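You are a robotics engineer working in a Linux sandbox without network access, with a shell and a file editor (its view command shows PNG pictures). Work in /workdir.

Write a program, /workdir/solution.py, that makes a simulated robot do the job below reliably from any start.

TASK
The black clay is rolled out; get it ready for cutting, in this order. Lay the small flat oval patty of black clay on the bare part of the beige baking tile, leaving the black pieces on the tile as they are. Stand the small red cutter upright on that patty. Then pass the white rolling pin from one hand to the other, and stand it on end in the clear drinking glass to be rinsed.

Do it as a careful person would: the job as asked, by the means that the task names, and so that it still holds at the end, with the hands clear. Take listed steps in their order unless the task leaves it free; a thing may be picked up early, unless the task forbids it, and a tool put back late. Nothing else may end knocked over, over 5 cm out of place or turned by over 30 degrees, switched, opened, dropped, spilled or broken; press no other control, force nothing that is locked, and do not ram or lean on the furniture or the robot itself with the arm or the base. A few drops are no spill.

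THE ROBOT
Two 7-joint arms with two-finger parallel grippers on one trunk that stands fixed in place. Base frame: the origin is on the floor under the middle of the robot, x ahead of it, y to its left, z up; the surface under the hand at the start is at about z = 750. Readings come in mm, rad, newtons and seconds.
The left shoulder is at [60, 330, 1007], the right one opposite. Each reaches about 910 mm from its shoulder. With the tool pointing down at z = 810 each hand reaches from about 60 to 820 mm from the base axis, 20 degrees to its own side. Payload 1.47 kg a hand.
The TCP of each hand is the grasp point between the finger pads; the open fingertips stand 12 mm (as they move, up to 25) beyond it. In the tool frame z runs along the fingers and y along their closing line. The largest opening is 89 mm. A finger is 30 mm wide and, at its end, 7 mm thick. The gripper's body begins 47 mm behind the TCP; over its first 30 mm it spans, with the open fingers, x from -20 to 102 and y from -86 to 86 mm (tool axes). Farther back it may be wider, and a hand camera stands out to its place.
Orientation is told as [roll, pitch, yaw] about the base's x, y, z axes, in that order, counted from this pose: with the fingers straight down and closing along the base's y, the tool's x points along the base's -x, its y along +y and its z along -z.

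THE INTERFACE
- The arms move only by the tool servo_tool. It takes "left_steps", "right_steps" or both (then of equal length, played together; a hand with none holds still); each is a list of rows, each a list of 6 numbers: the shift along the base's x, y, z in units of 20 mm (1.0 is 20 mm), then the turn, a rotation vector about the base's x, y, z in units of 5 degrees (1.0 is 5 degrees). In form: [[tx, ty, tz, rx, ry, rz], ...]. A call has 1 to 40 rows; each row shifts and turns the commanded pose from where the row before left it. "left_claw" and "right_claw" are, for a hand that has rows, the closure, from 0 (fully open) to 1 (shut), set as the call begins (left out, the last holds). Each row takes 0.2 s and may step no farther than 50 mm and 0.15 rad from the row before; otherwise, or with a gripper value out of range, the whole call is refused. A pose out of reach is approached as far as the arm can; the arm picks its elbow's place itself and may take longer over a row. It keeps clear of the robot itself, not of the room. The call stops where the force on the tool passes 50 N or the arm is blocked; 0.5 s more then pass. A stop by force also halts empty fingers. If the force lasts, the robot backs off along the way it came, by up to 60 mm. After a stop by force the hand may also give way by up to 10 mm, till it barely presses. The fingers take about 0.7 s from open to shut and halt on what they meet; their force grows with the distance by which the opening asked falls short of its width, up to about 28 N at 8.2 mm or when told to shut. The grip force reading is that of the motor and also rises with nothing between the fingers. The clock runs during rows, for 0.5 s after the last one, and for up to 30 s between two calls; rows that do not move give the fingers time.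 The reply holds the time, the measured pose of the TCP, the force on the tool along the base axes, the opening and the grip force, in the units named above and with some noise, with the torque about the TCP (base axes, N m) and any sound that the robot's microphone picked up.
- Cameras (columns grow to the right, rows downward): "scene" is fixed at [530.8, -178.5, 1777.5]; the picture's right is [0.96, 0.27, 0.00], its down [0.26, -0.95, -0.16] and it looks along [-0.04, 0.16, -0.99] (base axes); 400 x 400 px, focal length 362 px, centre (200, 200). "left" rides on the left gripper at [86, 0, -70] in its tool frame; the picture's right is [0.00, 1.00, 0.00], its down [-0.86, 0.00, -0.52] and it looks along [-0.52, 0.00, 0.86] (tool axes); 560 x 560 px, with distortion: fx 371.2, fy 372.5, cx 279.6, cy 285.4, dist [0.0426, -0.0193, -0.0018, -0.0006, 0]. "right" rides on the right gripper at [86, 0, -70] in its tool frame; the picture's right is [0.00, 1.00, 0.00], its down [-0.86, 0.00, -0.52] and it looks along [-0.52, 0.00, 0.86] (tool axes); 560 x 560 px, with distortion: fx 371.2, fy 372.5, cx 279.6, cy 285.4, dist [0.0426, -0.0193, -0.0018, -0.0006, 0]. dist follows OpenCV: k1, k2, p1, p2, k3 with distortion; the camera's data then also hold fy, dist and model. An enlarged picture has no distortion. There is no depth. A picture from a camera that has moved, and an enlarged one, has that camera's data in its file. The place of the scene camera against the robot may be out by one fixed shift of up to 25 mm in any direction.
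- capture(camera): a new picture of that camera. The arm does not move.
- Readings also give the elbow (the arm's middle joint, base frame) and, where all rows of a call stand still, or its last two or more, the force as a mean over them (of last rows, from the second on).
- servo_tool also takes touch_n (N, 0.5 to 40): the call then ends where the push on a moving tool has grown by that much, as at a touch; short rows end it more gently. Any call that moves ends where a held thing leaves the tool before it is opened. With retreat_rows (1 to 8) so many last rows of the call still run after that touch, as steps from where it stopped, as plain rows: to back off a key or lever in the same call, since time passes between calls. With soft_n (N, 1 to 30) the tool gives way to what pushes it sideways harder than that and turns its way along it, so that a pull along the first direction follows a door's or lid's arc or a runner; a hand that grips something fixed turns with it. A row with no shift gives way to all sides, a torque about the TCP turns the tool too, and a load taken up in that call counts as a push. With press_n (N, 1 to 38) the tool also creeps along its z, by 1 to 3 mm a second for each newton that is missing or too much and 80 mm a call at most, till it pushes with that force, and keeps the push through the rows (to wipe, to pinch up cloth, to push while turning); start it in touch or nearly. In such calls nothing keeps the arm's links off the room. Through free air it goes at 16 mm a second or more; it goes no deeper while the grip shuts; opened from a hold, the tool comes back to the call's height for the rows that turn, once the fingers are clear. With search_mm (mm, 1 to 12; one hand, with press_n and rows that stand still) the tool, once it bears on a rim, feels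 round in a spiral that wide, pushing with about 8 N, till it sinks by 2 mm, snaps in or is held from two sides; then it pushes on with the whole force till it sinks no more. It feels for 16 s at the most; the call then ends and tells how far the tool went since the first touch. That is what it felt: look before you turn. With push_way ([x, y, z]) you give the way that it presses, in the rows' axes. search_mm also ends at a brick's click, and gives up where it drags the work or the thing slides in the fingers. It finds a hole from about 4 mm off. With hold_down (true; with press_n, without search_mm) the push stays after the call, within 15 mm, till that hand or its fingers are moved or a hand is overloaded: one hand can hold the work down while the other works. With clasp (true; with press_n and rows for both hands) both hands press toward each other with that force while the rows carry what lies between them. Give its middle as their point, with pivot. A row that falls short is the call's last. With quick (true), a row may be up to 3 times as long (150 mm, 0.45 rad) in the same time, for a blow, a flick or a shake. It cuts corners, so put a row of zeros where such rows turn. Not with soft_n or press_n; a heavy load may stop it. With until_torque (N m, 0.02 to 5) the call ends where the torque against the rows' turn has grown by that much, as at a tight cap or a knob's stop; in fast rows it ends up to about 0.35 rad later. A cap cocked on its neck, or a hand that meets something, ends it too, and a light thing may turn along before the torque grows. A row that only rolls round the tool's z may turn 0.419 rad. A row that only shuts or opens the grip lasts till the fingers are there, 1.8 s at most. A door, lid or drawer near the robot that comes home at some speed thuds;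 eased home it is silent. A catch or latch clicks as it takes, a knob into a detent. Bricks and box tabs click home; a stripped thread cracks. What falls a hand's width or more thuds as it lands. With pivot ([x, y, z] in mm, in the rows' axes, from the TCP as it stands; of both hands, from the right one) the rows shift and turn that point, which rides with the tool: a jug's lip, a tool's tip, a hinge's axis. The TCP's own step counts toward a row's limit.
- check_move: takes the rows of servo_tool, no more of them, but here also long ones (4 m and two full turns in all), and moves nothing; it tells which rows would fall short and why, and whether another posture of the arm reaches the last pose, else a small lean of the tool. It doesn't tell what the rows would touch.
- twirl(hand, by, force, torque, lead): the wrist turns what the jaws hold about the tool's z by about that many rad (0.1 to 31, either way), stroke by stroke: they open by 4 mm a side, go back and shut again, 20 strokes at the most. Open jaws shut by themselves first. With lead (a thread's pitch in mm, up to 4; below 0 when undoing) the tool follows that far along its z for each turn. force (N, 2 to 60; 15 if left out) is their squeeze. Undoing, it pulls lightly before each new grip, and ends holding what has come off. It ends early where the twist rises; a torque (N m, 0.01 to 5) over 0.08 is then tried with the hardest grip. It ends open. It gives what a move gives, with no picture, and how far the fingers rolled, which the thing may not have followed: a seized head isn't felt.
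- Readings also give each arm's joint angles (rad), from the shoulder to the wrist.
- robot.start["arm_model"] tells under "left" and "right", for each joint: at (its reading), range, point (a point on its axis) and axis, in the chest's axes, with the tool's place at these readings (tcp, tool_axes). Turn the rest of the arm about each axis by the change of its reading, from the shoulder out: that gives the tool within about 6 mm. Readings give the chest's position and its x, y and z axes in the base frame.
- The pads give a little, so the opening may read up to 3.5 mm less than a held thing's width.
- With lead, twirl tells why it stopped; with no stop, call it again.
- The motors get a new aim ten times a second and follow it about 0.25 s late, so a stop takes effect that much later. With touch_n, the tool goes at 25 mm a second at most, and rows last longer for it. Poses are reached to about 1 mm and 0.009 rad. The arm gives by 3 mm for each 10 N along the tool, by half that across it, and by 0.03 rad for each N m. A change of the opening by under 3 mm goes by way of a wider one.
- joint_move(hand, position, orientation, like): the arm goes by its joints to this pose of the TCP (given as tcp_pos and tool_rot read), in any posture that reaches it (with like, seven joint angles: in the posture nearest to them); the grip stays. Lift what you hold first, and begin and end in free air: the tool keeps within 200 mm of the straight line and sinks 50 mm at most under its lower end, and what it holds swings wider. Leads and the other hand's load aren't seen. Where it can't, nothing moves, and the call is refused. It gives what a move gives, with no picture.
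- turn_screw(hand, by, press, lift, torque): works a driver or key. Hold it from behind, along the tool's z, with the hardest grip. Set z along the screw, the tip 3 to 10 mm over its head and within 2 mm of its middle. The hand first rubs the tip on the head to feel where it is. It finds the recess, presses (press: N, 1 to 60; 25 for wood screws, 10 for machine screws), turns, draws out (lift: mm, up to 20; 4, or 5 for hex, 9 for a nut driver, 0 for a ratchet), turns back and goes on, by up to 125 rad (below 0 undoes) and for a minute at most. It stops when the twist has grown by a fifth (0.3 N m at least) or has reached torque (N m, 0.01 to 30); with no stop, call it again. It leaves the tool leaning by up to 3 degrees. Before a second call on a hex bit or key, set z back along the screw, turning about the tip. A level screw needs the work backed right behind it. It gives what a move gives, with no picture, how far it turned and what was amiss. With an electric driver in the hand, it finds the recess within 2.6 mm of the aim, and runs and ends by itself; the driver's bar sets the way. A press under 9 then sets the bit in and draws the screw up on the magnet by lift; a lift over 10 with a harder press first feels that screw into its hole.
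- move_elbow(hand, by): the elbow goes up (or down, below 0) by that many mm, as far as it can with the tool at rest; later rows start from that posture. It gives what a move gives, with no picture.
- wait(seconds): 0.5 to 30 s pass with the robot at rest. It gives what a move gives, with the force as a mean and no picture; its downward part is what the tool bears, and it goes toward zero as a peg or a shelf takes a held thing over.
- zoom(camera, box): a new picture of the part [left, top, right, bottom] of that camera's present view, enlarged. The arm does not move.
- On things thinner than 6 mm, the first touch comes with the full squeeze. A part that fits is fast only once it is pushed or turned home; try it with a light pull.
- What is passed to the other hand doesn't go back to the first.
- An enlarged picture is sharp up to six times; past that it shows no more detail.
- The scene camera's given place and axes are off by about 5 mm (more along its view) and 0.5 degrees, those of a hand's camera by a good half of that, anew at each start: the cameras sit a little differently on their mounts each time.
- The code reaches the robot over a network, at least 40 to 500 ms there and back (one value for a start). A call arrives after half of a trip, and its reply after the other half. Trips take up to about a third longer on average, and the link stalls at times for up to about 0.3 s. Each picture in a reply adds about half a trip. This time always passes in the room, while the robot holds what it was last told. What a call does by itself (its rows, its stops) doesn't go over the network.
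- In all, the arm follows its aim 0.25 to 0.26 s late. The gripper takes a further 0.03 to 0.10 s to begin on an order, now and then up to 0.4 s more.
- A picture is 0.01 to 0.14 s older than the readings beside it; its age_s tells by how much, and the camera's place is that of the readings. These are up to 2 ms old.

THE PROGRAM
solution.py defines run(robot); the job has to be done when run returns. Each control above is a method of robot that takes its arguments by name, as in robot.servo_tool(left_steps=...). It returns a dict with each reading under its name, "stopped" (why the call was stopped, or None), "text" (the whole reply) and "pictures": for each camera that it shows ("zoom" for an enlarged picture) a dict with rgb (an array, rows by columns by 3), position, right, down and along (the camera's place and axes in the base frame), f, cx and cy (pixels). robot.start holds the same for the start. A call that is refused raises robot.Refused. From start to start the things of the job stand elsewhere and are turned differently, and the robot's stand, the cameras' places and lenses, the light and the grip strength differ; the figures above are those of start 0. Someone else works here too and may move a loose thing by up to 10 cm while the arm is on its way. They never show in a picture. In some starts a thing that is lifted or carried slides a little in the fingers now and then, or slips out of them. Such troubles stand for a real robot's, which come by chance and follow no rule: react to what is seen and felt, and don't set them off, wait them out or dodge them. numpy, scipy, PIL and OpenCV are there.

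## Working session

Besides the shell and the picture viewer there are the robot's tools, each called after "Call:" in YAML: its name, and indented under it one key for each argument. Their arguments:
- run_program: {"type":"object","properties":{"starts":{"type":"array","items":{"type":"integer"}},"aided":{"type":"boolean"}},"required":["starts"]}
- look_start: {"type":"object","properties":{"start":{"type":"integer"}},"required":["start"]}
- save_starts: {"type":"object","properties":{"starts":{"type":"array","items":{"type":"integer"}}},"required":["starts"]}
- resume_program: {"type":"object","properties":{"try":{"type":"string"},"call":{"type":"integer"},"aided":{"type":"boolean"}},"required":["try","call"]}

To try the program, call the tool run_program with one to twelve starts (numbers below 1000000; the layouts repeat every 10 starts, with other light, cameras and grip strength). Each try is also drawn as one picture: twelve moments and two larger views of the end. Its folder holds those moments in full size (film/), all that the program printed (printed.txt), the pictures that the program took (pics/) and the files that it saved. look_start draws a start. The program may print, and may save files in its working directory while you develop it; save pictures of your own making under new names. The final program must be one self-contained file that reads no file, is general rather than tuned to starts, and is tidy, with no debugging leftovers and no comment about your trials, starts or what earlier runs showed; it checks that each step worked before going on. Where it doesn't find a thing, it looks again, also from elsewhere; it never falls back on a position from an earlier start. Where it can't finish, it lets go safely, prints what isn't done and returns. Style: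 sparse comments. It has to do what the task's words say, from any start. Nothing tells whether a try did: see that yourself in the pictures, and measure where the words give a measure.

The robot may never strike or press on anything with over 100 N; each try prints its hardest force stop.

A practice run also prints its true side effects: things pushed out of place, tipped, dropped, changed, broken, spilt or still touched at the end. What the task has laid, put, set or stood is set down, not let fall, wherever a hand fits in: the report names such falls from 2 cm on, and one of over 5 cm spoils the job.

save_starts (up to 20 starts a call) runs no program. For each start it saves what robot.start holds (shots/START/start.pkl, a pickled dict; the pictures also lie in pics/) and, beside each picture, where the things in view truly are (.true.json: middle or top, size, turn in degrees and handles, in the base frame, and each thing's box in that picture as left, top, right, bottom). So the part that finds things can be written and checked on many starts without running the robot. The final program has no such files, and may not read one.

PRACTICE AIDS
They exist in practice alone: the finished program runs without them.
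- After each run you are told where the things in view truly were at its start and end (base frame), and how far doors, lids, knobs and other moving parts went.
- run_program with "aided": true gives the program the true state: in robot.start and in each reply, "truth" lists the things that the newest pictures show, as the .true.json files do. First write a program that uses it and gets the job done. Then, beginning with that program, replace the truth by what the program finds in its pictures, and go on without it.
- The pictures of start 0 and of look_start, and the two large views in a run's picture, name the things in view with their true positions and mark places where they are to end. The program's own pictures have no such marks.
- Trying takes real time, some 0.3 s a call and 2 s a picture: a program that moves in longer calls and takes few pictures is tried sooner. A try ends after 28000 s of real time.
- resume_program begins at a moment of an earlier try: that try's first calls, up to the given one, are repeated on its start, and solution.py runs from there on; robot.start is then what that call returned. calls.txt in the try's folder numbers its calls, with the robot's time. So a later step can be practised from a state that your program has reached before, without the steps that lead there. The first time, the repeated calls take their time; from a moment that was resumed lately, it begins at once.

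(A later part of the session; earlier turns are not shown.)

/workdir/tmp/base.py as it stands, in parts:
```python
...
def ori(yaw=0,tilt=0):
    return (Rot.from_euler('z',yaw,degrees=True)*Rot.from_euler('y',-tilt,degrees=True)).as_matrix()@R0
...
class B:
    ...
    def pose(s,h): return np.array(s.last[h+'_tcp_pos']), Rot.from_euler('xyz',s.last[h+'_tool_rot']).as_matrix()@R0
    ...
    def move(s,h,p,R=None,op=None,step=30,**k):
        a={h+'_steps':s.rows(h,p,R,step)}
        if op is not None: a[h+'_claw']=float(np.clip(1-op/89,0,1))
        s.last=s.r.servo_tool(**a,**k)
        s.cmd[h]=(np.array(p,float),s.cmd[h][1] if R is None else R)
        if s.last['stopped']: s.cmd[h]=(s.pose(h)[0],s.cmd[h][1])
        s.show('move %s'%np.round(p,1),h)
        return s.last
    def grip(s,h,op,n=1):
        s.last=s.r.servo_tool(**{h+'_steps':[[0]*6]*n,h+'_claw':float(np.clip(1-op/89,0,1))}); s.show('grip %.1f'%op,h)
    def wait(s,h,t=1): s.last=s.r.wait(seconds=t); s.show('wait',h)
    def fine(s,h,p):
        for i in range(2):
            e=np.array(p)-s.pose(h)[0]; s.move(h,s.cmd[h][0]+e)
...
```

View /workdir/tmp/a.png

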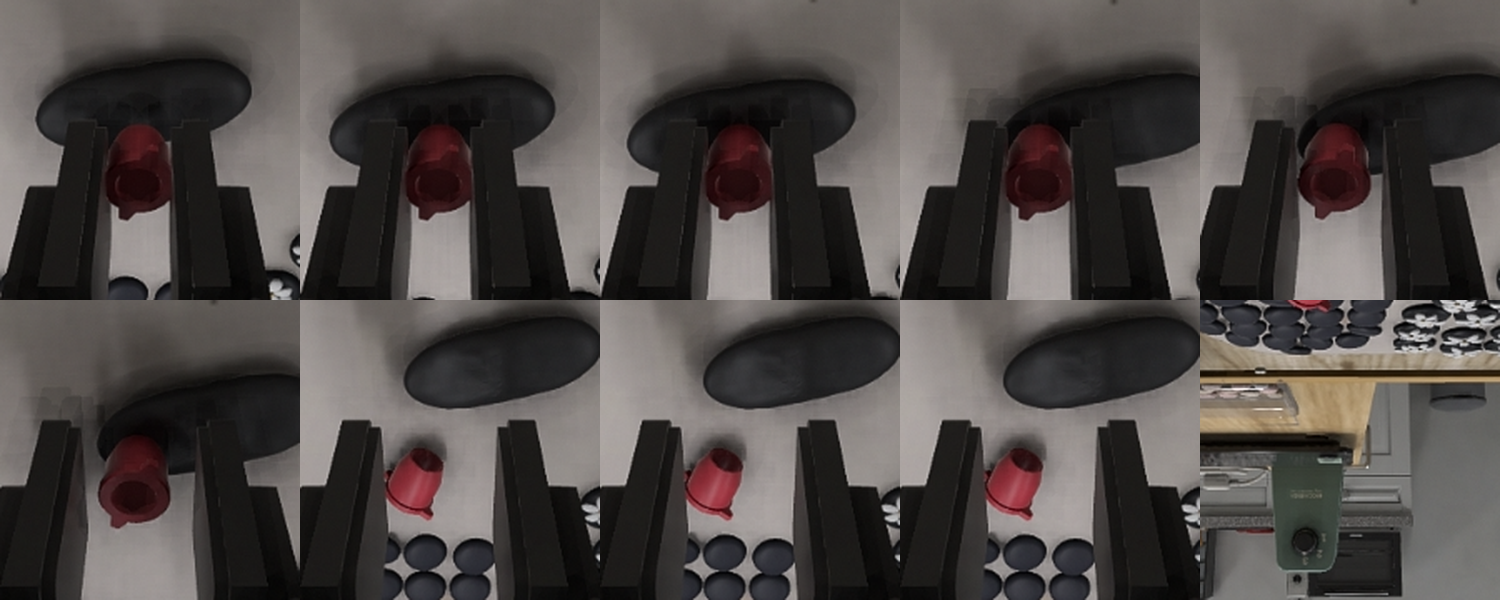

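```bash
cd /workdir; cat tmp/base.py > solution.py; cat >> solution.py <<'E'
def both(b):
    r=b.r.capture(camera='right'); o=[]
    for t in r['truth']:
        if t['name']=='red dot cutter': o+=['C',t['centre'],t['yaw'],t['tilt'],t['foot_top_z']]
        if t['name']=='black clay patty': o+=['P',t['centre'],t['top_z']]
    print('   ',b.last['time_s'],*o)
def run(robot):
    b=B(robot); h='right'; b.show=lambda *a:None
    b.last=robot.wait(seconds=0.5); b.cmd[h]=b.pose(h)
    p=b.cmd[h][0].copy()+[0,-0.8,0]; both(b)
    for z in (794,792.2):
        b.move(h,[p[0],p[1],z],step=2); print(b.pose(h)[0]); both(b)
    b.grip(h,17); both(b)
    b.grip(h,22); both(b)
    b.move(h,[p[0],p[1],815],step=5); both(b); robot.zoom(camera=h,box=[200,250,360,410])
    for t in (2,5,10,30,30): b.wait(h,t); both(b)
    robot.zoom(camera=h,box=[200,250,360,410])
    b.move(h,[p[0],p[1]-20,830],ori(90,20),op=80); both(b)
E
```

```text
(no output)
```

Call:
resume_program:
  try: "003_start0"
  call: 32
  aided: true

```text
start 0: the program ran to its end; ended at 127 s after 26 calls; force stops 0; side effects: none; picture: runs/005_start0/film.png
truly, at the start (base frame, mm): black clay patty middle [396.0, -257.0, 753.0]; baking tile top [437.0, -145.0, 756.0], turned -90.0 degrees; red dot cutter middle [524.0, -243.0, 756.0], turned -90.0 degrees; rolling pin middle [480.0, -320.0, 764.0], turned -90.0 degrees; rinse glass middle [690.0, 120.0, 797.0], turned -179.0 degrees; oval steel scraper middle [395.0, -301.0, 752.0], turned 8.0 degrees; daisy charm middle [356.0, -25.0, 758.0], turned -90.0 degrees; daisy charm middle [341.0, -37.0, 758.0], turned -90.0 degrees; daisy charm middle [374.0, -26.0, 758.0], turned -90.0 degrees; daisy charm middle [357.0, -44.0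, 758.0], turned -90.0 degrees; daisy charm middle [391.0, -23.0, 758.0], turned -90.0 degrees; daisy charm middle [342.0, -55.0, 758.0], turned -90.0 degrees; daisy charm middle [375.0, -44.0, 758.0], turned -90.0 degrees; daisy charm middle [358.0, -61.0, 758.0], turned -90.0 degrees; daisy charm middle [392.0, -40.0, 758.0], turned -90.0 degrees; two-flower charm middle [409.0, -29.0, 758.0], turned -160.0 degrees
truly, at the end (base frame, mm): black clay patty middle [437.0, -146.0, 759.0]; baking tile top [437.0, -145.0, 756.0], turned -90.0 degrees; red dot cutter middle [437.0, -146.0, 770.0], turned -90.0 degrees; rolling pin middle [480.0, -320.0, 764.0], turned -90.0 degrees; rinse glass middle [690.0, 120.0, 797.0], turned -179.0 degrees; baking tile middle [414.0, -111.0, 753.0], turned -90.0 degrees; two-flower charm middle [382.0, -114.0, 758.0], turned -150.0 degrees; daisy charm middle [371.0, -129.0, 758.0], turned -90.0 degrees; two-flower charm middle [390.0, -98.0, 758.0], turned -60.0 degrees; plain black clay disc middle [442.0, -80.0, 758.0]; plain black clay disc middle [456.0, -81.0, 758.0]; plain black clay disc middle [427.0, -78.0, 758.0]; plain black clay disc middle [470.0, -84.0, 758.0]; two-flower charm middle [401.0, -81.0, 758.0], turned -100.0 degrees; daisy charm middle [364.0, -112.0, 758.0], turned -90.0 degrees; plain black clay disc middle [484.0, -84.0, 758.0]
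    37.7 P [437.0, -146.0, 759.0] 763.0 C [437.0, -145.0, 778.0] -90.0 0 [772.0, 785.0]
[ 437.  -139.6  793.9]
    39.2 P [437.0, -146.0, 759.0] 763.0 C [437.0, -145.0, 772.0] -90.0 0 [765.0, 778.0]
[ 437.1 -139.9  792.6]
    40.4 P [437.0, -146.0, 759.0] 763.0 C [437.0, -145.0, 770.0] -90.0 0 [764.0, 777.0]
    41.8 P [437.0, -146.0, 759.0] 763.0 C [437.0, -146.0, 770.0] -90.0 1 [763.0, 776.0]
    43.0 P [437.0, -146.0, 759.0] 763.0 C [437.0, -146.0, 770.0] -90.0 1 [763.0, 776.0]
    44.7 P [437.0, -146.0, 759.0] 763.0 C [437.0, -146.0, 770.0] -90.0 1 [763.0, 776.0]
    47.5 P [437.0, -146.0, 759.0] 763.0 C [437.0, -146.0, 770.0] -90.0 1 [763.0, 776.0]
    53.2 P [437.0, -146.0, 759.0] 763.0 C [437.0, -146.0, 770.0] -90.0 1 [763.0, 776.0]
    64.0 P [437.0, -146.0, 759.0] 763.0 C [437.0, -146.0, 770.0] -90.0 1 [763.0, 776.0]
    94.7 P [437.0, -146.0, 759.0] 763.0 C [437.0, -146.0, 770.0] -90.0 1 [763.0, 776.0]
    125.4 P [437.0, -146.0, 759.0] 763.0 C [437.0, -146.0, 770.0] -90.0 1 [763.0, 776.0]
    127.0 P [437.0, -146.0, 759.0] 763.0 C [437.0, -146.0, 770.0] -90.0 1 [763.0, 776.0]
```

```bash
cd /workdir; cat tmp/base.py > solution.py; cat >> solution.py <<'E'
def both(b,tag=''):
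    r=b.r.capture(camera='right'); o=[]; D={}
    for t in r['truth']:
        D[t['name']]=t
        if t['name']=='red dot cutter': o+=['C',t['centre'],t['tilt'],t['foot_top_z'][0]]
        if t['name']=='black clay patty': o+=['P',t['centre'][:2],t['top_z']]
    print(tag,*o); return D.get('red dot cutter')
def run(robot):
    b=B(robot); h='right'; b.show=lambda *a:None
    b.last=robot.wait(seconds=0.5); b.cmd[h]=b.pose(h)
    off=np.array([0,5.6]); zo=28.7
    for dx,dy,dz in [(0,0,1.5),(0,0,2.5),(0,1.5,1),(0,-1.5,1),(4,0.7,1),(0,0,4),(0,2.5,1),(0,-2.5,1),(0,3.5,1),(0,-3.5,1),(0,4.5,1)]:
        q=np.r_[np.array([437+dx,-145.7+dy])+off,763+dz+zo]
        b.move(h,q+[0,0,4],step=3); b.fine(h,q+[0,0,3]); b.move(h,b.cmd[h][0]+(q-b.pose(h)[0]),step=2)
        both(b,f'held {dx,dy,dz}'); b.grip(h,19); b.wait(h,12); c=both(b,'   after')
        if c['tilt']>10 or c['centre'][2]<767: break
        q=np.r_[np.array(c['centre'][:2])+[0,5.6],792.0]; b.move(h,q); b.grip(h,8); p=b.pose(h)[0]; off=p[:2]-c['centre'][:2]; zo=p[2]-763.2
        b.move(h,q+[0,0,6],step=3)
E
```

```text
(no output)
```

Call:
resume_program:
  try: "003_start0"
  call: 32
  aided: true

```text
start 0: the program ran to its end; ended at 76 s after 20 calls; force stops 0; side effects: cutter red tipped; picture: runs/006_start0/film.png
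truly, at the start (base frame, mm): black clay patty middle [396.0, -257.0, 753.0]; baking tile top [437.0, -145.0, 756.0], turned -90.0 degrees; red dot cutter middle [524.0, -243.0, 756.0], turned -90.0 degrees; rolling pin middle [480.0, -320.0, 764.0], turned -90.0 degrees; rinse glass middle [690.0, 120.0, 797.0], turned -179.0 degrees; oval steel scraper middle [395.0, -301.0, 752.0], turned 8.0 degrees; daisy charm middle [356.0, -25.0, 758.0], turned -90.0 degrees; daisy charm middle [341.0, -37.0, 758.0], turned -90.0 degrees; daisy charm middle [374.0, -26.0, 758.0], turned -90.0 degrees; daisy charm middle [357.0, -44.0, 758.0], turned -90.0 degrees; daisy charm middle [391.0, -23.0, 758.0], turned -90.0 degrees; daisy charm middle [342.0, -55.0, 758.0], turned -90.0 degrees; daisy charm middle [375.0, -44.0, 758.0], turned -90.0 degrees; daisy charm middle [358.0, -61.0, 758.0], turned -90.0 degrees; daisy charm middle [392.0, -40.0, 758.0], turned -90.0 degrees; two-flower charm middle [409.0, -29.0, 758.0], turned -160.0 degrees
truly, at the end (base frame, mm): black clay patty middle [439.0, -146.0, 759.0]; baking tile top [437.0, -145.0, 756.0], turned -90.0 degrees; red dot cutter middle [436.0, -149.0, 769.0], turned -78.0 degrees; rolling pin middle [480.0, -320.0, 764.0], turned -90.0 degrees; rinse glass middle [690.0, 120.0, 797.0], turned -179.0 degrees; baking tile middle [414.0, -111.0, 753.0], turned -90.0 degrees; two-flower charm middle [382.0, -114.0, 758.0], turned -150.0 degrees; plain black clay disc middle [442.0, -80.0, 758.0]; plain black clay disc middle [456.0, -81.0, 758.0]; plain black clay disc middle [427.0, -78.0, 758.0]; two-flower charm middle [390.0, -98.0, 758.0], turned -60.0 degrees; plain black clay disc middle [470.0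, -84.0, 758.0]; daisy charm middle [371.0, -129.0, 758.0], turned -90.0 degrees; two-flower charm middle [401.0, -81.0, 758.0], turned -100.0 degrees; plain black clay disc middle [484.0, -84.0, 758.0]; plain black clay disc middle [443.0, -64.0, 758.0]
held (0, 0, 1.5) P [437.0, -146.0] 763.0 C [437.0, -145.0, 771.0] 0 765.0
   after P [437.0, -146.0] 763.0 C [437.0, -146.0, 770.0] 0 763.0
held (0, 0, 2.5) P [437.0, -146.0] 763.0 C [438.0, -144.0, 773.0] 41 761.0
   after P [439.0, -146.0] 763.0 C [436.0, -149.0, 769.0] 83 758.0
```

```bash
cd /workdir; cat > tmp/crops.py <<'E'
import sys,glob
from PIL import Image
pat=sys.argv[1]; box=tuple(map(int,sys.argv[2].split(','))); cols=int(sys.argv[3]); sz=int(sys.argv[4]) if len(sys.argv)>4 else 300
fs=[f for f in sorted(glob.glob(pat)) if '/000_' not in f]
M=Image.new('RGB',(sz*cols,sz*((len(fs)+cols-1)//cols)))
for i,f in enumerate(fs): M.paste(Image.open(f).crop(box).resize((sz,sz),Image.LANCZOS),((i%cols)*sz,(i//cols)*sz))
M.save('tmp/a.png'); print([f.split('/')[-1] for f in fs])
E
python3 tmp/crops.py 'runs/006_start0/pics/*_right.png' 200,260,360,420 4; tail -22 runs/006_start0/calls.txt | tr '\n' ';'
```

```text
['046_right.png', '050_right.png', '059_right.png', '063_right.png']
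31 35.8 s servo_tool;32 36.6 s servo_tool;33 37.7 s wait;34 38.7 s servo_tool;35 39.5 s servo_tool;36 40.3 s servo_tool;37 41.3 s servo_tool;38 41.4 s capture;39 42.5 s servo_tool;40 55.0 s wait;41 55.1 s capture;42 56.1 s servo_tool;43 57.1 s servo_tool;44 58.0 s servo_tool;45 58.8 s servo_tool;46 59.6 s servo_tool;47 60.4 s servo_tool;48 61.4 s servo_tool;49 61.5 s capture;50 62.9 s servo_tool;51 75.4 s wait;52 75.5 s capture;
```

View /workdir/tmp/a.png

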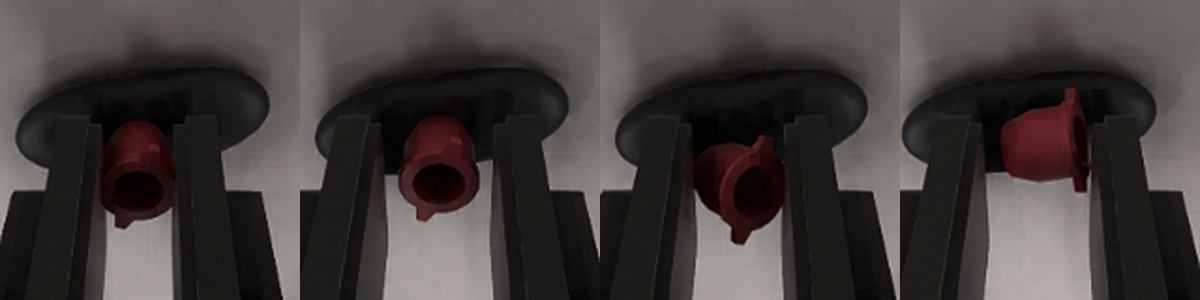

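```bash
cd /workdir; cat tmp/base.py > solution.py; cat >> solution.py <<'E'
NM={'P':'black clay patty','C':'red dot cutter','R':'rolling pin','G':'rinse glass'}
class A(B):
    def __init__(s,r): super().__init__(r); s.T={}; s.held=None; s.upd(r.start); s.log=open('log.txt','w')
    def upd(s,r):
        for t in r.get('truth',[]):
            if t['name']=='baking tile' and 'top' not in t: continue
            old=s.T.get(t['name'])
            if t['name'] in NM.values() and old and t['name']!=s.held and np.linalg.norm(np.subtract(old['centre'],t['centre']))>6 and hasattr(s,'log'):
                print('MOVED',t['name'],old['centre'],old.get('yaw'),'->',t['centre'],t.get('yaw'),t.get('tilt'),s.last['time_s'],s.last['right_tcp_pos'],file=s.log)
            s.T[t['name']]=t
    def show(s,t,h):
        s.upd(s.last); L=s.last
        if L['stopped'] and 'as much as' not in L['stopped']: print('STOP',L['stopped'],L['time_s'],file=s.log)
        for l in L['text'].split('\n'):
            if 'sound' in l or 'hear' in l or 'microph' in l: print('SOUND',l,L['time_s'],file=s.log)
        if s.held:
            o=s.T[s.held]; p,R=s.pose(s.hh); print(' ',L['time_s'],s.held[:5],'z',p[2],'rel',np.round(R.T@(o['centre']-p),1),o.get('tilt'),'o',L[s.hh+'_opening'],L[s.hh+'_gripper_force'],file=s.log)
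    def see(s,k,h='right'):
        s.upd(s.r.capture(camera=h)); return s.T[NM[k]]
def run(robot):
    b=A(robot); h=b.hh='right'
    tile=np.array(b.T['baking tile']['top'])
    def approach(k,yaw,op,z):
        for i in range(3):
            c=np.array(b.T[NM[k]]['centre']); b.move(h,[c[0],c[1],z],ori(yaw()),op=op)
            if np.linalg.norm(b.see(k)['centre']-c)<3: return c
    def pyaw():
        c=np.array(b.T[NM['P']]['corners']); d=c[0]+c[1]-c[2]-c[3]; return (np.degrees(np.arctan2(d[1],d[0]))+20)%180-20
    P=approach('P',pyaw,29,815)
    b.move(h,[P[0],P[1],782]); b.fine(h,[P[0],P[1],778]); b.move(h,b.cmd[h][0]+[0,0,-2]); b.grip(h,17); b.held=NM['P']
    b.move(h,b.cmd[h][0]+[0,0,25],step=8); b.wait(h)
    b.move(h,[tile[0],tile[1],800],step=15); b.move(h,[tile[0],tile[1],786],step=5);  b.move(h,[tile[0],tile[1],782.3],step=2); b.grip(h,30); b.held=None
    b.move(h,[tile[0],tile[1],830]); b.see('P')
    C=approach('C',lambda:(b.T[NM['C']]['yaw']+20)%180-20,24,830); u=-b.cmd[h][1][:,0]*5
    b.move(h,np.r_[C[:2],795]+u); b.move(h,np.r_[C[:2],782]+u,step=5); b.fine(h,np.r_[C[:2],778.3]+u); b.grip(h,15); b.grip(h,9); b.held=NM['C']
    b.move(h,b.cmd[h][0]+[0,0,45],step=8); robot.zoom(camera=h,box=[220,320,340,440])
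    P=np.array(b.T[NM['P']]['centre']); b.move(h,np.r_[P[:2],824]+u,step=15); b.see('P'); P=np.array(b.T[NM['P']]['centre']);  b.move(h,np.r_[P[:2],800]+u,step=8)
    c=b.T[NM['C']]; q=b.pose(h)[0]+np.r_[P[:2]-c['centre'][:2],763+1.5-c['foot_top_z'][0]]
    robot.zoom(camera=h,box=[220,320,340,440])
    b.fine(h,q+[0,0,2]); b.move(h,b.cmd[h][0]+q-b.pose(h)[0]); b.grip(h,20); b.held=None
    b.move(h,b.cmd[h][0]+[0,0,45],step=8); b.see('C')
    b.move(h,[500,-280,900]); b.see('R')
    ry=lambda:(b.T[NM['R']]['yaw']+20)%180-20
    c=approach('R',ry,46,850); yaw=ry()
    b.move(h,[c[0],c[1],777],step=8); b.grip(h,0); b.held=NM['R']
    b.move(h,[c[0],c[1],820],step=10); b.move(h,[c[0],c[1],900],step=15); b.wait(h,1)
    b.move(h,[520,-200,930],ori(yaw/2+30,30)); b.move(h,[560,0,940],ori(60,90)); b.wait(h,1)
    h='left'
    b.move(h,[450,200,1100],ori(90,0)); b.move(h,[500,150,1120],ori(145,-33),op=60)
    r=b.see('R','left')
    d=ori(145,-33)[:,2]; q=np.r_[r['centre'][:2],r['foot_top_z'][1]-26]
    b.move(h,q-70*d); b.see('R','left')
    b.move(h,q,step=10); b.grip(h,0); b.grip('right',70); b.hh='left'
    b.move('right',b.cmd['right'][0]-90*ori(60,90)[:,2]); b.move(h,[560,0,1070])
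    b.move(h,[600,150,1070]); G=np.array(b.see('G','left')['centre'])
    az=np.degrees(np.arctan2(G[1]-330,G[0]-60))
    b.move(h,[G[0]-40,G[1],1070],ori(180+az,-33)); G=np.array(b.see('G','left')['centre'])
    r=b.see('R','left'); o=b.pose(h)[0][:2]-r['centre'][:2]
    b.move(h,np.r_[G[:2]+o,1070]); b.see('G','left')
    b.move(h,np.r_[G[:2]+o,990],step=15); b.move(h,np.r_[G[:2]+o,945],step=2,touch_n=2)
    b.grip(h,34); b.held=None; b.T[NM['R']]=b.see('R','left'); b.grip(h,70)
    b.move(h,b.cmd[h][0]-90*b.cmd[h][1][:,2],step=10); b.wait(h,3); print('END',b.see('R','left'),b.T[NM['G']],b.T[NM['C']],b.T[NM['P']]['centre'],file=b.log); b.log.close()
E
```

```text
(no output)
```

Call:
run_program:
  starts: [1,2,3,4,5,6,7,8,9,10]
  aided: true

```text
start 1: the program ran to its end; ended at 109 s after 72 calls; force stops 0; side effects: none; picture: runs/007_start1/film.png
truly, at the start (base frame, mm): black clay patty middle [496.0, -257.0, 753.0]; baking tile top [537.0, -145.0, 756.0], turned -90.0 degrees; red dot cutter middle [624.0, -243.0, 756.0], turned -90.0 degrees; rolling pin middle [581.0, -344.0, 764.0], turned 1.0 degrees; rinse glass middle [770.0, 130.0, 796.0], turned -90.0 degrees; daisy charm middle [491.0, -23.0, 758.0], turned -90.0 degrees; daisy charm middle [474.0, -26.0, 758.0], turned -90.0 degrees; cream clay bead middle [577.0, 91.0, 753.0], turned -80.0 degrees; daisy charm middle [456.0, -26.0, 758.0], turned -90.0 degrees; pink clay bead middle [579.0, 78.0, 753.0], turned -105.0 degrees; two-flower charm middle [509.0, -29.0, 758.0], turned -160.0 degrees; small white clay bead middle [582.0, 67.0, 753.0], turned -90.0 degrees; cream clay bead middle [591.0, 86.0, 753.0], turned -20.0 degrees; daisy charm middle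 [492.0, -40.0, 758.0], turned -90.0 degrees; pink clay bead middle [593.0, 69.0, 753.0], turned -138.0 degrees; plain black clay disc middle [556.0, -21.0, 758.0]
truly, at the end (base frame, mm): baking tile top [537.0, -145.0, 756.0], turned -90.0 degrees; red dot cutter middle [624.0, -243.0, 756.0], turned -90.0 degrees; rolling pin middle [581.0, -344.0, 764.0], turned 1.0 degrees; rinse glass middle [770.0, 130.0, 796.0], turned -90.0 degrees; plain black clay disc middle [570.0, -84.0, 758.0]; plain black clay disc middle [584.0, -84.0, 758.0]; plain black clay disc middle [556.0, -81.0, 758.0]; baking tile middle [514.0, -111.0, 753.0], turned -90.0 degrees; plain black clay disc middle [542.0, -80.0, 758.0]; white clay offcut middle [640.0, -142.0, 754.0]; plain black clay disc middle [527.0, -78.0, 758.0]; ochre clay lump middle [621.0, -89.0, 758.0]; plain black clay disc middle [570.0, -67.0, 758.0]; plain black clay disc middle [583.0, -69.0, 758.0]; plain black clay disc middle [556.0, -66.0, 758.0]; two-flower charm middle [482.0, -114.0, 758.0], turned -150.0 degrees

start 2: the program ran to its end; ended at 108 s after 72 calls; force stops 1, the hardest at 65 N; side effects: daisy was pushed out of place; picture: runs/007_start2/film.png
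truly, at the start (base frame, mm): black clay patty middle [396.0, -257.0, 753.0]; baking tile top [437.0, -145.0, 756.0], turned -90.0 degrees; red dot cutter middle [524.0, -243.0, 756.0], turned -90.0 degrees; rolling pin middle [480.0, -320.0, 764.0], turned -90.0 degrees; rinse glass middle [707.0, 321.0, 796.0], turned 5.0 degrees; daisy charm middle [391.0, -23.0, 758.0], turned -90.0 degrees; daisy charm middle [374.0, -26.0, 758.0], turned -90.0 degrees; daisy charm middle [356.0, -26.0, 758.0], turned -90.0 degrees; two-flower charm middle [409.0, -29.0, 758.0], turned -160.0 degrees; daisy charm middle [392.0, -40.0, 758.0], turned -90.0 degrees; daisy charm middle [375.0, -44.0, 758.0], turned -90.0 degrees; plain black clay disc middle [433.0, -35.0, 758.0]; plain black clay disc middle [456.0, -21.0, 758.0]; daisy charm middle [341.0, -37.0, 758.0], turned -90.0 degrees; daisy charm middle [357.0, -44.0, 758.0], turned -90.0 degrees; two-flower charm middle [411.0, -48.0, 758.0], turned -80.0 degrees
truly, at the end (base frame, mm): black clay patty middle [439.0, -149.0, 759.0]; baking tile top [441.0, -150.0, 756.0], turned -89.0 degrees; red dot cutter middle [524.0, -243.0, 756.0], turned -90.0 degrees; rolling pin middle [488.0, -325.0, 764.0], turned -89.0 degrees; rinse glass middle [707.0, 321.0, 796.0], turned 5.0 degrees; daisy charm middle [379.0, -145.0, 758.0], turned -100.0 degrees; daisy charm middle [381.0, -129.0, 758.0], turned -83.0 degrees; two-flower charm middle [395.0, -122.0, 758.0], turned -136.0 degrees; baking tile middle [418.0, -117.0, 753.0], turned -89.0 degrees; two-flower charm middle [397.0, -106.0, 758.0], turned -56.0 degrees; daisy charm middle [366.0, -119.0, 758.0], turned -87.0 degrees; daisy charm middle [382.0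, -102.0, 758.0], turned -111.0 degrees; two-flower charm middle [413.0, -87.0, 758.0], turned -97.0 degrees; daisy charm middle [397.0, -86.0, 758.0], turned -100.0 degrees; daisy charm middle [371.0, -90.0, 758.0], turned -53.0 degrees; plain black clay disc middle [431.0, -83.0, 758.0]

start 3: the program ran to its end; ended at 91 s after 72 calls; force stops 0; side effects: none; picture: runs/007_start3/film.png
truly, at the start (base frame, mm): black clay patty middle [446.0, -207.0, 753.0]; baking tile top [487.0, -95.0, 756.0], turned -90.0 degrees; red dot cutter middle [574.0, -193.0, 756.0], turned -90.0 degrees; rolling pin middle [476.0, -316.0, 764.0], turned 176.0 degrees; rinse glass middle [720.0, 180.0, 796.0], turned -90.0 degrees; oval steel scraper middle [445.0, -251.0, 752.0], turned 8.0 degrees; ball stylus middle [570.0, -403.0, 755.0], turned 41.0 degrees; needle tool middle [606.0, -404.0, 754.0], turned 25.0 degrees; orange ring cutter middle [612.0, -386.0, 755.0], turned -90.0 degrees; chain-nose pliers middle [636.0, -440.0, 756.0], turned -90.0 degrees; yellow dot cutter middle [581.0, -216.0, 756.0], turned -105.0 degrees; daisy charm middle [391.0, 13.0, 758.0], turned -90.0 degrees; daisy charm middle [392.0, -5.0, 758.0], turned -90.0 degrees; daisy charm middle [406.0, 25.0, 758.0], turned -90.0 degrees; daisy charm middle [407.0, 6.0, 758.0], turned -90.0 degrees; pliers handle middle [634.0, -472.0, 756.0], turned to -0.0 degrees (shut 0.0, open 14.0)
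truly, at the end (base frame, mm): black clay patty middle [489.0, -94.0, 759.0]; red dot cutter middle [490.0, -95.0, 769.0], turned -89.0 degrees; rolling pin middle [721.0, 181.0, 874.0], turned -134.0 degrees; rinse glass middle [720.0, 180.0, 796.0], turned -90.0 degrees; plain black clay disc middle [534.0, -34.0, 758.0]; plain black clay disc middle [533.0, -19.0, 758.0]; plain black clay disc middle [520.0, -34.0, 758.0]; plain black clay disc middle [520.0, -17.0, 758.0]; plain black clay disc middle [533.0, -3.0, 758.0]; ochre clay lump middle [571.0, -39.0, 758.0]; plain black clay disc middle [520.0, -2.0, 758.0]; plain black clay disc middle [506.0, -31.0, 758.0]; plain black clay disc middle [506.0, -16.0, 758.0]; plain black clay disc middle [524.0, 12.0, 758.0]; plain black clay disc middle [506.0, 1.0, 758.0]; plain black clay disc middle [492.0, -30.0, 758.0]
truly, parts that move: pliers handle turns from 0 (shut) to 14 (open) degrees: -0 at the start, -0 to -0 on the way, -0 at the end

start 4: the program ran to its end; ended at 90 s after 72 calls; force stops 0; side effects: none; picture: runs/007_start4/film.png
truly, at the start (base frame, mm): black clay patty middle [396.0, -207.0, 753.0]; baking tile top [437.0, -95.0, 756.0], turned -90.0 degrees; red dot cutter middle [524.0, -193.0, 756.0], turned -90.0 degrees; rolling pin middle [475.0, -324.0, 764.0], turned -2.0 degrees; rinse glass middle [670.0, 180.0, 796.0], turned -90.0 degrees; daisy charm middle [391.0, 27.0, 758.0], turned -90.0 degrees; daisy charm middle [374.0, 24.0, 758.0], turned -90.0 degrees; daisy charm middle [356.0, 25.0, 758.0], turned -90.0 degrees; two-flower charm middle [409.0, 21.0, 758.0], turned -160.0 degrees; daisy charm middle [392.0, 10.0, 758.0],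 turned -90.0 degrees; daisy charm middle [375.0, 6.0, 758.0], turned -90.0 degrees; daisy charm middle [341.0, 13.0, 758.0], turned -90.0 degrees; daisy charm middle [357.0, 6.0, 758.0], turned -90.0 degrees; two-flower charm middle [411.0, 3.0, 758.0], turned -80.0 degrees; plain black clay disc middle [433.0, 15.0, 758.0]; plain black clay disc middle [456.0, 30.0, 758.0]
truly, at the end (base frame, mm): black clay patty middle [436.0, -96.0, 759.0]; baking tile top [437.0, -95.0, 756.0], turned -90.0 degrees; red dot cutter middle [437.0, -96.0, 770.0], turned -90.0 degrees; rolling pin middle [668.0, 181.0, 874.0], turned 179.0 degrees; rinse glass middle [670.0, 180.0, 796.0], turned -90.0 degrees; pink clay lump middle [583.0, -32.0, 759.0]; crumpled violet clay lump middle [564.0, -48.0, 758.0]; ochre clay lump middle [521.0, -39.0, 758.0]; pale pink clay pellet middle [561.0, -16.0, 754.0]; tan clay lump middle [557.0, 24.0, 757.0]; purple clay slab middle [526.0, 12.0, 755.0]; oblong lilac clay lump middle [580.0, -72.0, 756.0]; white clay strip middle [537.0, -63.0, 752.0]; plain black clay disc middle [483.0, -19.0, 758.0]; plain black clay disc middle [484.0, -34.0, 758.0]; plain black clay disc middle [483.0, -3.0, 758.0]
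truly, parts that move: pliers handle turns from 0 (shut) to 14 (open) degrees: -0 at the start, -0 to -0 on the way, -0 at the end

start 5: the program ran to its end; ended at 87 s after 72 calls; force stops 0; side effects: none; picture: runs/007_start5/film.png
truly, at the start (base frame, mm): black clay patty middle [496.0, -207.0, 753.0]; baking tile top [537.0, -95.0, 756.0], turned -90.0 degrees; red dot cutter middle [624.0, -193.0, 756.0], turned -90.0 degrees; rolling pin middle [513.0, -306.0, 764.0], turned 178.0 degrees; rinse glass middle [770.0, 180.0, 796.0], turned -90.0 degrees; daisy charm middle [441.0, 13.0, 758.0], turned -90.0 degrees; daisy charm middle [456.0, 24.0, 758.0], turned -90.0 degrees; daisy charm middle [442.0, -5.0, 758.0], turned -90.0 degrees; daisy charm middle [457.0, 6.0, 758.0], turned -90.0 degrees; daisy charm middle [474.0, 24.0, 758.0], turned -90.0 degrees; daisy charm middle [491.0, 27.0, 758.0], turned -90.0 degrees; daisy charm middle [475.0, 6.0, 758.0], turned -90.0 degrees; daisy charm middle [458.0, -11.0, 758.0], turned -90.0 degrees; daisy charm middle [449.0, -27.0, 758.0], turned -90.0 degrees; daisy charm middle [492.0, 10.0, 758.0], turned -90.0 degrees; daisy charm middle [475.0, -12.0, 758.0], turned -90.0 degrees
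truly, at the end (base frame, mm): black clay patty middle [537.0, -96.0, 759.0]; baking tile top [537.0, -95.0, 756.0], turned -90.0 degrees; red dot cutter middle [624.0, -193.0, 756.0], turned -90.0 degrees; rolling pin middle [513.0, -306.0, 764.0], turned 178.0 degrees; rinse glass middle [770.0, 180.0, 796.0], turned -90.0 degrees; daisy charm middle [464.0, -62.0, 758.0], turned -90.0 degrees; daisy charm middle [471.0, -79.0, 758.0], turned -90.0 degrees; two-flower charm middle [482.0, -64.0, 758.0], turned -150.0 degrees; daisy charm middle [455.0, -44.0, 758.0], turned -90.0 degrees; daisy charm middle [472.0, -45.0, 758.0], turned -90.0 degrees; two-flower charm middle [490.0, -48.0, 758.0], turned -60.0 degrees; daisy charm middle [467.0, -28.0, 758.0], turned -90.0 degrees; daisy charm middle [449.0, -27.0, 758.0], turned -90.0 degrees; daisy charm middle [484.0, -30.0, 758.0], turned -90.0 degrees; two-flower charm middle [501.0, -31.0, 758.0], turned -100.0 degrees; daisy charm middle [458.0, -11.0, 758.0], turned -90.0 degrees

start 6: the program ran to its end; ended at 118 s after 72 calls; force stops 0; side effects: none; picture: runs/007_start6/film.png
truly, at the start (base frame, mm): black clay patty middle [396.0, -207.0, 753.0]; baking tile top [437.0, -95.0, 756.0], turned -90.0 degrees; red dot cutter middle [524.0, -193.0, 756.0], turned -90.0 degrees; rolling pin middle [430.0, -307.0, 764.0], turned -5.0 degrees; rinse glass middle [704.0, 373.0, 796.0], turned 178.0 degrees; large white clay block middle [527.0, 68.0, 762.0]; small white clay bead middle [482.0, 117.0, 753.0], turned -90.0 degrees; pink clay bead middle [493.0, 119.0, 753.0], turned -138.0 degrees; pink clay bead middle [479.0, 128.0, 753.0], turned -105.0 degrees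; white spacer bead middle [479.0, 93.0, 751.0], turned -90.0 degrees; cream clay bead middle [509.0, 119.0, 753.0], turned -120.0 degrees; small white clay block middle [511.0, 47.0, 756.0]; cream clay bead middle [501.0, 129.0, 753.0], turned 10.0 degrees; cream clay bead middle [491.0, 136.0, 753.0], turned -20.0 degrees; cream clay bead middle [477.0, 141.0, 753.0], turned -80.0 degrees; plain black clay disc middle [456.0, 29.0, 758.0]
truly, at the end (base frame, mm): black clay patty middle [436.0, -94.0, 759.0]; baking tile top [437.0, -95.0, 756.0], turned -90.0 degrees; red dot cutter middle [524.0, -193.0, 756.0], turned -90.0 degrees; rolling pin middle [430.0, -307.0, 764.0], turned -5.0 degrees; rinse glass middle [704.0, 373.0, 796.0], turned 178.0 degrees; daisy charm middle [371.0, -79.0, 758.0], turned -90.0 degrees; two-flower charm middle [382.0, -64.0, 758.0], turned -150.0 degrees; daisy charm middle [364.0, -62.0, 758.0], turned -90.0 degrees; two-flower charm middle [390.0, -48.0, 758.0], turned -60.0 degrees; daisy charm middle [372.0, -45.0, 758.0], turned -90.0 degrees; baking tile middle [414.0, -61.0, 753.0], turned -90.0 degrees; daisy charm middle [355.0, -44.0, 758.0], turned -90.0 degrees; daisy charm middle [384.0, -30.0, 758.0], turned -90.0 degrees; two-flower charm middle [401.0, -31.0, 758.0], turned -100.0 degrees; daisy charm middle [367.0, -28.0, 758.0], turned -90.0 degrees; plain black clay disc middle [427.0, -28.0, 758.0]

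start 7: the program ran to its end; ended at 97 s after 72 calls; force stops 0; side effects: pressed on wallx+ with the arm or base; picture: runs/007_start7/film.png
truly, at the start (base frame, mm): black clay patty middle [496.0, -257.0, 753.0]; baking tile top [537.0, -145.0, 756.0], turned -90.0 degrees; red dot cutter middle [624.0, -243.0, 756.0], turned -90.0 degrees; rolling pin middle [580.0, -320.0, 764.0], turned -90.0 degrees; rinse glass middle [808.0, 326.0, 796.0], turned -10.0 degrees; daisy charm middle [471.0, -129.0, 758.0], turned -90.0 degrees; daisy charm middle [464.0, -112.0, 758.0], turned -90.0 degrees; oval steel scraper middle [495.0, -301.0, 752.0], turned 8.0 degrees; two-flower charm middle [482.0, -114.0, 758.0], turned -150.0 degrees; daisy charm middle [455.0, -94.0, 758.0], turned -90.0 degrees; daisy charm middle [472.0, -95.0, 758.0], turned -90.0 degrees; two-flower charm middle [490.0, -98.0, 758.0], turned -60.0 degrees; daisy charm middle [449.0, -77.0, 758.0], turned -90.0 degrees; daisy charm middle [467.0, -78.0, 758.0], turned -90.0 degrees; daisy charm middle [484.0, -80.0, 758.0], turned -90.0 degrees; baking tile middle [514.0, -111.0, 753.0], turned -90.0 degrees
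truly, at the end (base frame, mm): black clay patty middle [537.0, -146.0, 759.0]; baking tile top [537.0, -145.0, 756.0], turned -90.0 degrees; rolling pin middle [580.0, -320.0, 764.0], turned -90.0 degrees; rinse glass middle [808.0, 326.0, 796.0], turned -10.0 degrees; daisy charm middle [474.0, -26.0, 758.0], turned -90.0 degrees; daisy charm middle [456.0, -25.0, 758.0], turned -90.0 degrees; daisy charm middle [491.0, -23.0, 758.0], turned -90.0 degrees; daisy charm middle [475.0, -44.0, 758.0], turned -90.0 degrees; daisy charm middle [457.0, -44.0, 758.0], turned -90.0 degrees; daisy charm middle [492.0, -40.0, 758.0], turned -90.0 degrees; daisy charm middle [441.0, -37.0, 758.0], turned -90.0 degrees; two-flower charm middle [509.0, -29.0, 758.0], turned -160.0 degrees; daisy charm middle [475.0, -61.0, 758.0], turned -90.0 degrees; daisy charm middle [458.0, -61.0, 758.0], turned -90.0 degrees; daisy charm middle [442.0, -55.0, 758.0], turned -90.0 degrees; two-flower charm middle [511.0, -47.0, 758.0], turned -80.0 degrees

start 8: the program crashed; ended at 93 s after 66 calls; force stops 0; side effects: pressed on wallx+ with the arm or base; picture: runs/007_start8/film.png
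truly, at the start (base frame, mm): black clay patty middle [446.0, -257.0, 753.0]; baking tile top [487.0, -145.0, 756.0], turned -90.0 degrees; red dot cutter middle [574.0, -243.0, 756.0], turned -90.0 degrees; rolling pin middle [468.0, -343.0, 764.0], turned -180.0 degrees; rinse glass middle [720.0, 130.0, 796.0], turned -90.0 degrees; daisy charm middle [406.0, -26.0, 758.0], turned -90.0 degrees; daisy charm middle [424.0, -26.0, 758.0], turned -90.0 degrees; daisy charm middle [391.0, -37.0, 758.0], turned -90.0 degrees; daisy charm middle [441.0, -23.0, 758.0], turned -90.0 degrees; daisy charm middle [407.0, -44.0, 758.0], turned -90.0 degrees; daisy charm middle [425.0, -44.0, 758.0], turned -90.0 degrees; daisy charm middle [442.0, -40.0, 758.0], turned -90.0 degrees; daisy charm middle [392.0, -55.0, 758.0], turned -90.0 degrees; two-flower charm middle [459.0, -29.0, 758.0], turned -160.0 degrees; daisy charm middle [408.0, -61.0, 758.0], turned -90.0 degrees; daisy charm middle [425.0, -62.0, 758.0], turned -90.0 degrees
truly, at the end (base frame, mm): black clay patty middle [487.0, -146.0, 759.0]; baking tile top [487.0, -145.0, 756.0], turned -90.0 degrees; red dot cutter middle [574.0, -243.0, 756.0], turned -90.0 degrees; rolling pin middle [468.0, -343.0, 764.0], turned -180.0 degrees; rinse glass middle [720.0, 130.0, 796.0], turned -90.0 degrees; baking tile middle [464.0, -111.0, 753.0], turned -90.0 degrees; two-flower charm middle [432.0, -114.0, 758.0], turned -150.0 degrees; daisy charm middle [421.0, -129.0, 758.0], turned -90.0 degrees; two-flower charm middle [440.0, -98.0, 758.0], turned -60.0 degrees; daisy charm middle [414.0, -112.0, 758.0], turned -90.0 degrees; two-flower charm middle [451.0, -81.0, 758.0], turned -100.0 degrees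; plain black clay disc middle [477.0, -78.0, 758.0]; daisy charm middle [422.0, -95.0, 758.0], turned -90.0 degrees; plain black clay disc middle [492.0, -80.0, 758.0]; plain black clay disc middle [506.0, -81.0, 758.0]; daisy charm middle [434.0, -80.0, 758.0], turned -90.0 degrees
Traceback (most recent call last):
  File "solution.py", line 95, in run
    b.move(h,np.r_[G[:2]+o,990],step=15); b.move(h,np.r_[G[:2]+o,945],step=2,touch_n=2)
                                          ~~~~~~^^^^^^^^^^^^^^^^^^^^^^^^^^^^^^^^^^^^^^^
  File "solution.py", line 21, in move
    s.last=s.r.servo_tool(**a,**k)
           ~~~~~~~~~~~~~~^^^^^^^^^
Refused: the rows must be a list of 1 to 40 entries

start 9: the program ran to its end; ended at 105 s after 72 calls; force stops 0; side effects: none; picture: runs/007_start9/film.png
truly, at the start (base frame, mm): black clay patty middle [496.0, -257.0, 753.0]; baking tile top [537.0, -145.0, 756.0], turned -90.0 degrees; red dot cutter middle [624.0, -243.0, 756.0], turned -90.0 degrees; rolling pin middle [580.0, -320.0, 764.0], turned -90.0 degrees; rinse glass middle [771.0, 119.0, 797.0], turned 178.0 degrees; daisy charm middle [441.0, -37.0, 758.0], turned -90.0 degrees; daisy charm middle [456.0, -25.0, 758.0], turned -90.0 degrees; daisy charm middle [442.0, -55.0, 758.0], turned -90.0 degrees; daisy charm middle [457.0, -44.0, 758.0], turned -90.0 degrees; daisy charm middle [474.0, -26.0, 758.0], turned -90.0 degrees; daisy charm middle [458.0, -61.0, 758.0], turned -90.0 degrees; daisy charm middle [475.0, -44.0, 758.0], turned -90.0 degrees; daisy charm middle [449.0, -77.0, 758.0], turned -90.0 degrees; daisy charm middle [491.0, -23.0, 758.0], turned -90.0 degrees; daisy charm middle [475.0, -61.0, 758.0], turned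 -90.0 degrees; daisy charm middle [492.0, -40.0, 758.0], turned -90.0 degrees
truly, at the end (base frame, mm): black clay patty middle [538.0, -146.0, 759.0]; baking tile top [537.0, -145.0, 756.0], turned -90.0 degrees; red dot cutter middle [538.0, -146.0, 770.0], turned -90.0 degrees; rolling pin middle [770.0, 124.0, 876.0], turned -81.0 degrees; rinse glass middle [771.0, 118.0, 797.0], turned 178.0 degrees; two-flower charm middle [509.0, -65.0, 758.0], turned -90.0 degrees; two-flower charm middle [501.0, -81.0, 758.0], turned -100.0 degrees; plain black clay disc middle [527.0, -78.0, 758.0]; plain black clay disc middle [529.0, -64.0, 758.0]; plain black clay disc middle [542.0, -80.0, 758.0]; daisy charm middle [484.0, -80.0, 758.0], turned -90.0 degrees; two-flower charm middle [490.0, -98.0, 758.0], turned -60.0 degrees; plain black clay disc middle [543.0, -64.0, 758.0]; plain black clay disc middle [529.0, -49.0, 758.0]; plain black clay disc middle [543.0, -48.0, 758.0]; plain black clay disc middle [556.0, -81.0, 758.0]

start 10: the program crashed; ended at 94 s after 66 calls; force stops 0; side effects: desk lamp was pushed out of place; desk lamp is still touched; pressed on wallx+ with the arm or base; picture: runs/007_start10/film.png
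truly, at the start (base frame, mm): black clay patty middle [396.0, -257.0, 753.0]; baking tile top [437.0, -145.0, 756.0], turned -90.0 degrees; red dot cutter middle [524.0, -243.0, 756.0], turned -90.0 degrees; rolling pin middle [480.0, -320.0, 764.0], turned -90.0 degrees; rinse glass middle [690.0, 120.0, 797.0], turned -179.0 degrees; daisy charm middle [391.0, -23.0, 758.0], turned -90.0 degrees; daisy charm middle [374.0, -26.0, 758.0], turned -90.0 degrees; two-flower charm middle [409.0, -29.0, 758.0], turned -160.0 degrees; daisy charm middle [356.0, -26.0, 758.0], turned -90.0 degrees; daisy charm middle [392.0, -40.0, 758.0], turned -90.0 degrees; daisy charm middle [375.0, -44.0, 758.0], turned -90.0 degrees; plain black clay disc middle [433.0, -35.0, 758.0]; two-flower charm middle [411.0, -48.0, 758.0], turned -80.0 degrees; daisy charm middle [357.0, -44.0, 758.0], turned -90.0 degrees; daisy charm middle [341.0, -37.0, 758.0], turned -90.0 degrees; plain black clay disc middle [456.0, -21.0, 758.0]
truly, at the end (base frame, mm): black clay patty middle [437.0, -145.0, 759.0]; baking tile top [437.0, -145.0, 756.0], turned -90.0 degrees; red dot cutter middle [524.0, -243.0, 756.0], turned -90.0 degrees; rolling pin middle [480.0, -320.0, 764.0], turned -90.0 degrees; rinse glass middle [690.0, 120.0, 797.0], turned -179.0 degrees; plain black clay disc middle [470.0, -84.0, 758.0]; plain black clay disc middle [484.0, -84.0, 758.0]; plain black clay disc middle [456.0, -81.0, 758.0]; baking tile middle [414.0, -111.0, 753.0], turned -90.0 degrees; plain black clay disc middle [442.0, -80.0, 758.0]; white clay offcut middle [540.0, -142.0, 754.0]; ochre clay lump middle [521.0, -89.0, 758.0]; plain black clay disc middle [427.0, -78.0, 758.0]; plain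 black clay disc middle [483.0, -69.0, 758.0]; plain black clay disc middle [470.0, -67.0, 758.0]; white clay strip middle [537.0, -113.0, 752.0]
Traceback (most recent call last):
  File "solution.py", line 95, in run
    b.move(h,np.r_[G[:2]+o,990],step=15); b.move(h,np.r_[G[:2]+o,945],step=2,touch_n=2)
                                          ~~~~~~^^^^^^^^^^^^^^^^^^^^^^^^^^^^^^^^^^^^^^^
  File "solution.py", line 21, in move
    s.last=s.r.servo_tool(**a,**k)
           ~~~~~~~~~~~~~~^^^^^^^^^
Refused: the rows must be a list of 1 to 40 entries
```

```bash
cd /workdir; for s in 1 2 5 7; do echo "== $s"; awk 'NR<=22' runs/007_start$s/log.txt | cut -c1-130 | awk '!/black/ || NR%3==0' | head -12; done; grep -h MOVED runs/007_*/log.txt | cut -c1-170 | head; grep -H SOUND runs/007_*/log.txt | head
```

```text
== 1
STOP stopped in row 1 (right hand): the arm was blocked (forearm on something outside); the commanded pose is now the measured one
STOP stopped in row 1 (right hand): the held thing left the tool; the commanded pose is now the measured one 10.9
  12.4 black z 801.7 rel [-0.3 -0.5 47.7] None o 16.3 0.0
  17.8 black z 785.7 rel [  39. -113.   32.] None o 16.3 0.0
STOP stopped in row 9 (right hand): the arm was blocked (forearm on something outside); the commanded pose is now the measured one
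STOP stopped in row 3 (right hand): the arm was blocked (forearm on something outside); the commanded pose is now the measured one
STOP stopped in row 4 (right hand): the arm was blocked (forearm on something outside); the commanded pose is now the measured one
STOP stopped in row 3 (right hand): the arm was blocked; the commanded pose is now the measured one 30.4
STOP stopped in row 2 (right hand): the arm was blocked (forearm on something outside); the commanded pose is now the measured one
  36.5 red d z 839.3 rel [ 24.1 -36.8  84.8] 0 o 9.3 0.1
STOP stopped in row 3 (right hand): the arm was blocked (forearm on something outside); the commanded pose is now the measured one
  38.1 red d z 838.5 rel [ 14.4 -41.7  84.1] 0 o 9.3 0.0
== 2
  14.3 black z 801.7 rel [-0.2  0.4 23.7] None o 18.3 3.2
  18.0 black z 783.4 rel [-0.9 -0.6 24.4] None o 29.9 0.0
STOP stopped in row 7 (right hand): the arm was blocked (forearm on something outside); the commanded pose is now the measured one
STOP stopped in row 2 (right hand): the arm was blocked (forearm on something outside); the commanded pose is now the measured one
STOP stopped in row 4 (right hand): the arm was blocked (forearm on something outside); the commanded pose is now the measured one
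STOP stopped in row 3 (right hand): the arm was blocked (forearm on something outside); the commanded pose is now the measured one
MOVED rolling pin [480.0, -320.0, 764.0] -90.0 -> [486.0, -323.0, 764.0] -89.0 37 32.4 [509.6, -215.9, 803.1]
STOP stopped in row 2 (right hand): the arm was blocked (forearm on something outside); the commanded pose is now the measured one
STOP stopped in row 2 (right hand): the arm was blocked (forearm on something outside); the commanded pose is now the measured one
  35.8 red d z 807.5 rel [  8.3 -27.6  53. ] 0 o 9.0 0.1
  38.5 red d z 823.3 rel [   4.9 -132.    74.3] 0 o 9.0 0.1
  40.2 red d z 798.6 rel [   4.2 -132.8   49.4] 0 o 9.0 0.0
== 5
  12.2 black z 798.9 rel [ 0.2 -0.6 22.9] None o 18.0 3.9
  15.2 black z 781.1 rel [ 0.4 -0.2 22.1] None o 30.0 0.1
STOP stopped in row 7 (right hand): the arm was blocked (forearm on something outside); the commanded pose is now the measured one
STOP stopped in row 2 (right hand): the arm was blocked (forearm on something outside); the commanded pose is now the measured one
STOP stopped in row 8 (right hand): the arm was blocked (forearm on something outside); the commanded pose is now the measured one
STOP stopped in row 3 (right hand): the arm was blocked (forearm on something outside); the commanded pose is now the measured one
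STOP stopped in row 3 (right hand): the arm was blocked (forearm on something outside); the commanded pose is now the measured one
  30.2 red d z 851.7 rel [ 35.4 -59.   98.4] 0 o 8.2 0.0
  32.1 red d z 824.9 rel [  14.9 -130.3   75.5] 0 o 8.2 0.1
  33.3 red d z 800.9 rel [  15.  -130.8   51.3] 0 o 8.2 0.0
  35.0 red d z 815.4 rel [  25.8 -258.2   73. ] 0 o 8.2 0.0
  35.7 red d z 817.6 rel [  26.1 -260.7   74.8] 0 o 8.2 0.1
== 7
STOP stopped in row 1 (right hand): the arm was blocked (forearm on something outside); the commanded pose is now the measured one
  11.1 black z 799.9 rel [-0.7 -0.4 21.9] None o 18.0 4.1
  15.5 black z 781.2 rel [ 0.3 -0.3 22.2] None o 18.0 4.0
STOP stopped in row 9 (right hand): the arm was blocked; the commanded pose is now the measured one 20.6
STOP stopped in row 3 (right hand): the arm was blocked (forearm on something outside); the commanded pose is now the measured one
STOP stopped in row 3 (right hand): the arm was blocked (forearm on something outside); the commanded pose is now the measured one
STOP stopped in row 3 (right hand): the arm was blocked (forearm on something outside); the commanded pose is now the measured one
STOP stopped in row 2 (right hand): the arm was blocked (forearm on something outside); the commanded pose is now the measured one
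  30.6 red d z 844.4 rel [ 25.4 -36.7  90.4] 0 o 8.6 0.1
  32.6 red d z 823.5 rel [   9.  -130.4   73.4] 0 o 8.6 0.2
  33.8 red d z 799.7 rel [   9.2 -131.7   49.7] 0 o 8.6 0.1
  35.4 red d z 815.5 rel [  15.9 -260.8   71.8] 0 o 8.6 0.1
MOVED rolling pin [480.0, -320.0, 764.0] -90.0 -> [486.0, -323.0, 764.0] -89.0 37 32.4 [509.6, -215.9, 803.1]
MOVED black clay patty [433.0, -142.0, 759.0] None -> [427.0, -133.0, 759.0] None None 54.4 [340.3, -85.5, 783.6]
MOVED black clay patty [427.0, -133.0, 759.0] None -> [439.0, -149.0, 759.0] None None 56.3 [359.2, -122.9, 784.5]
```

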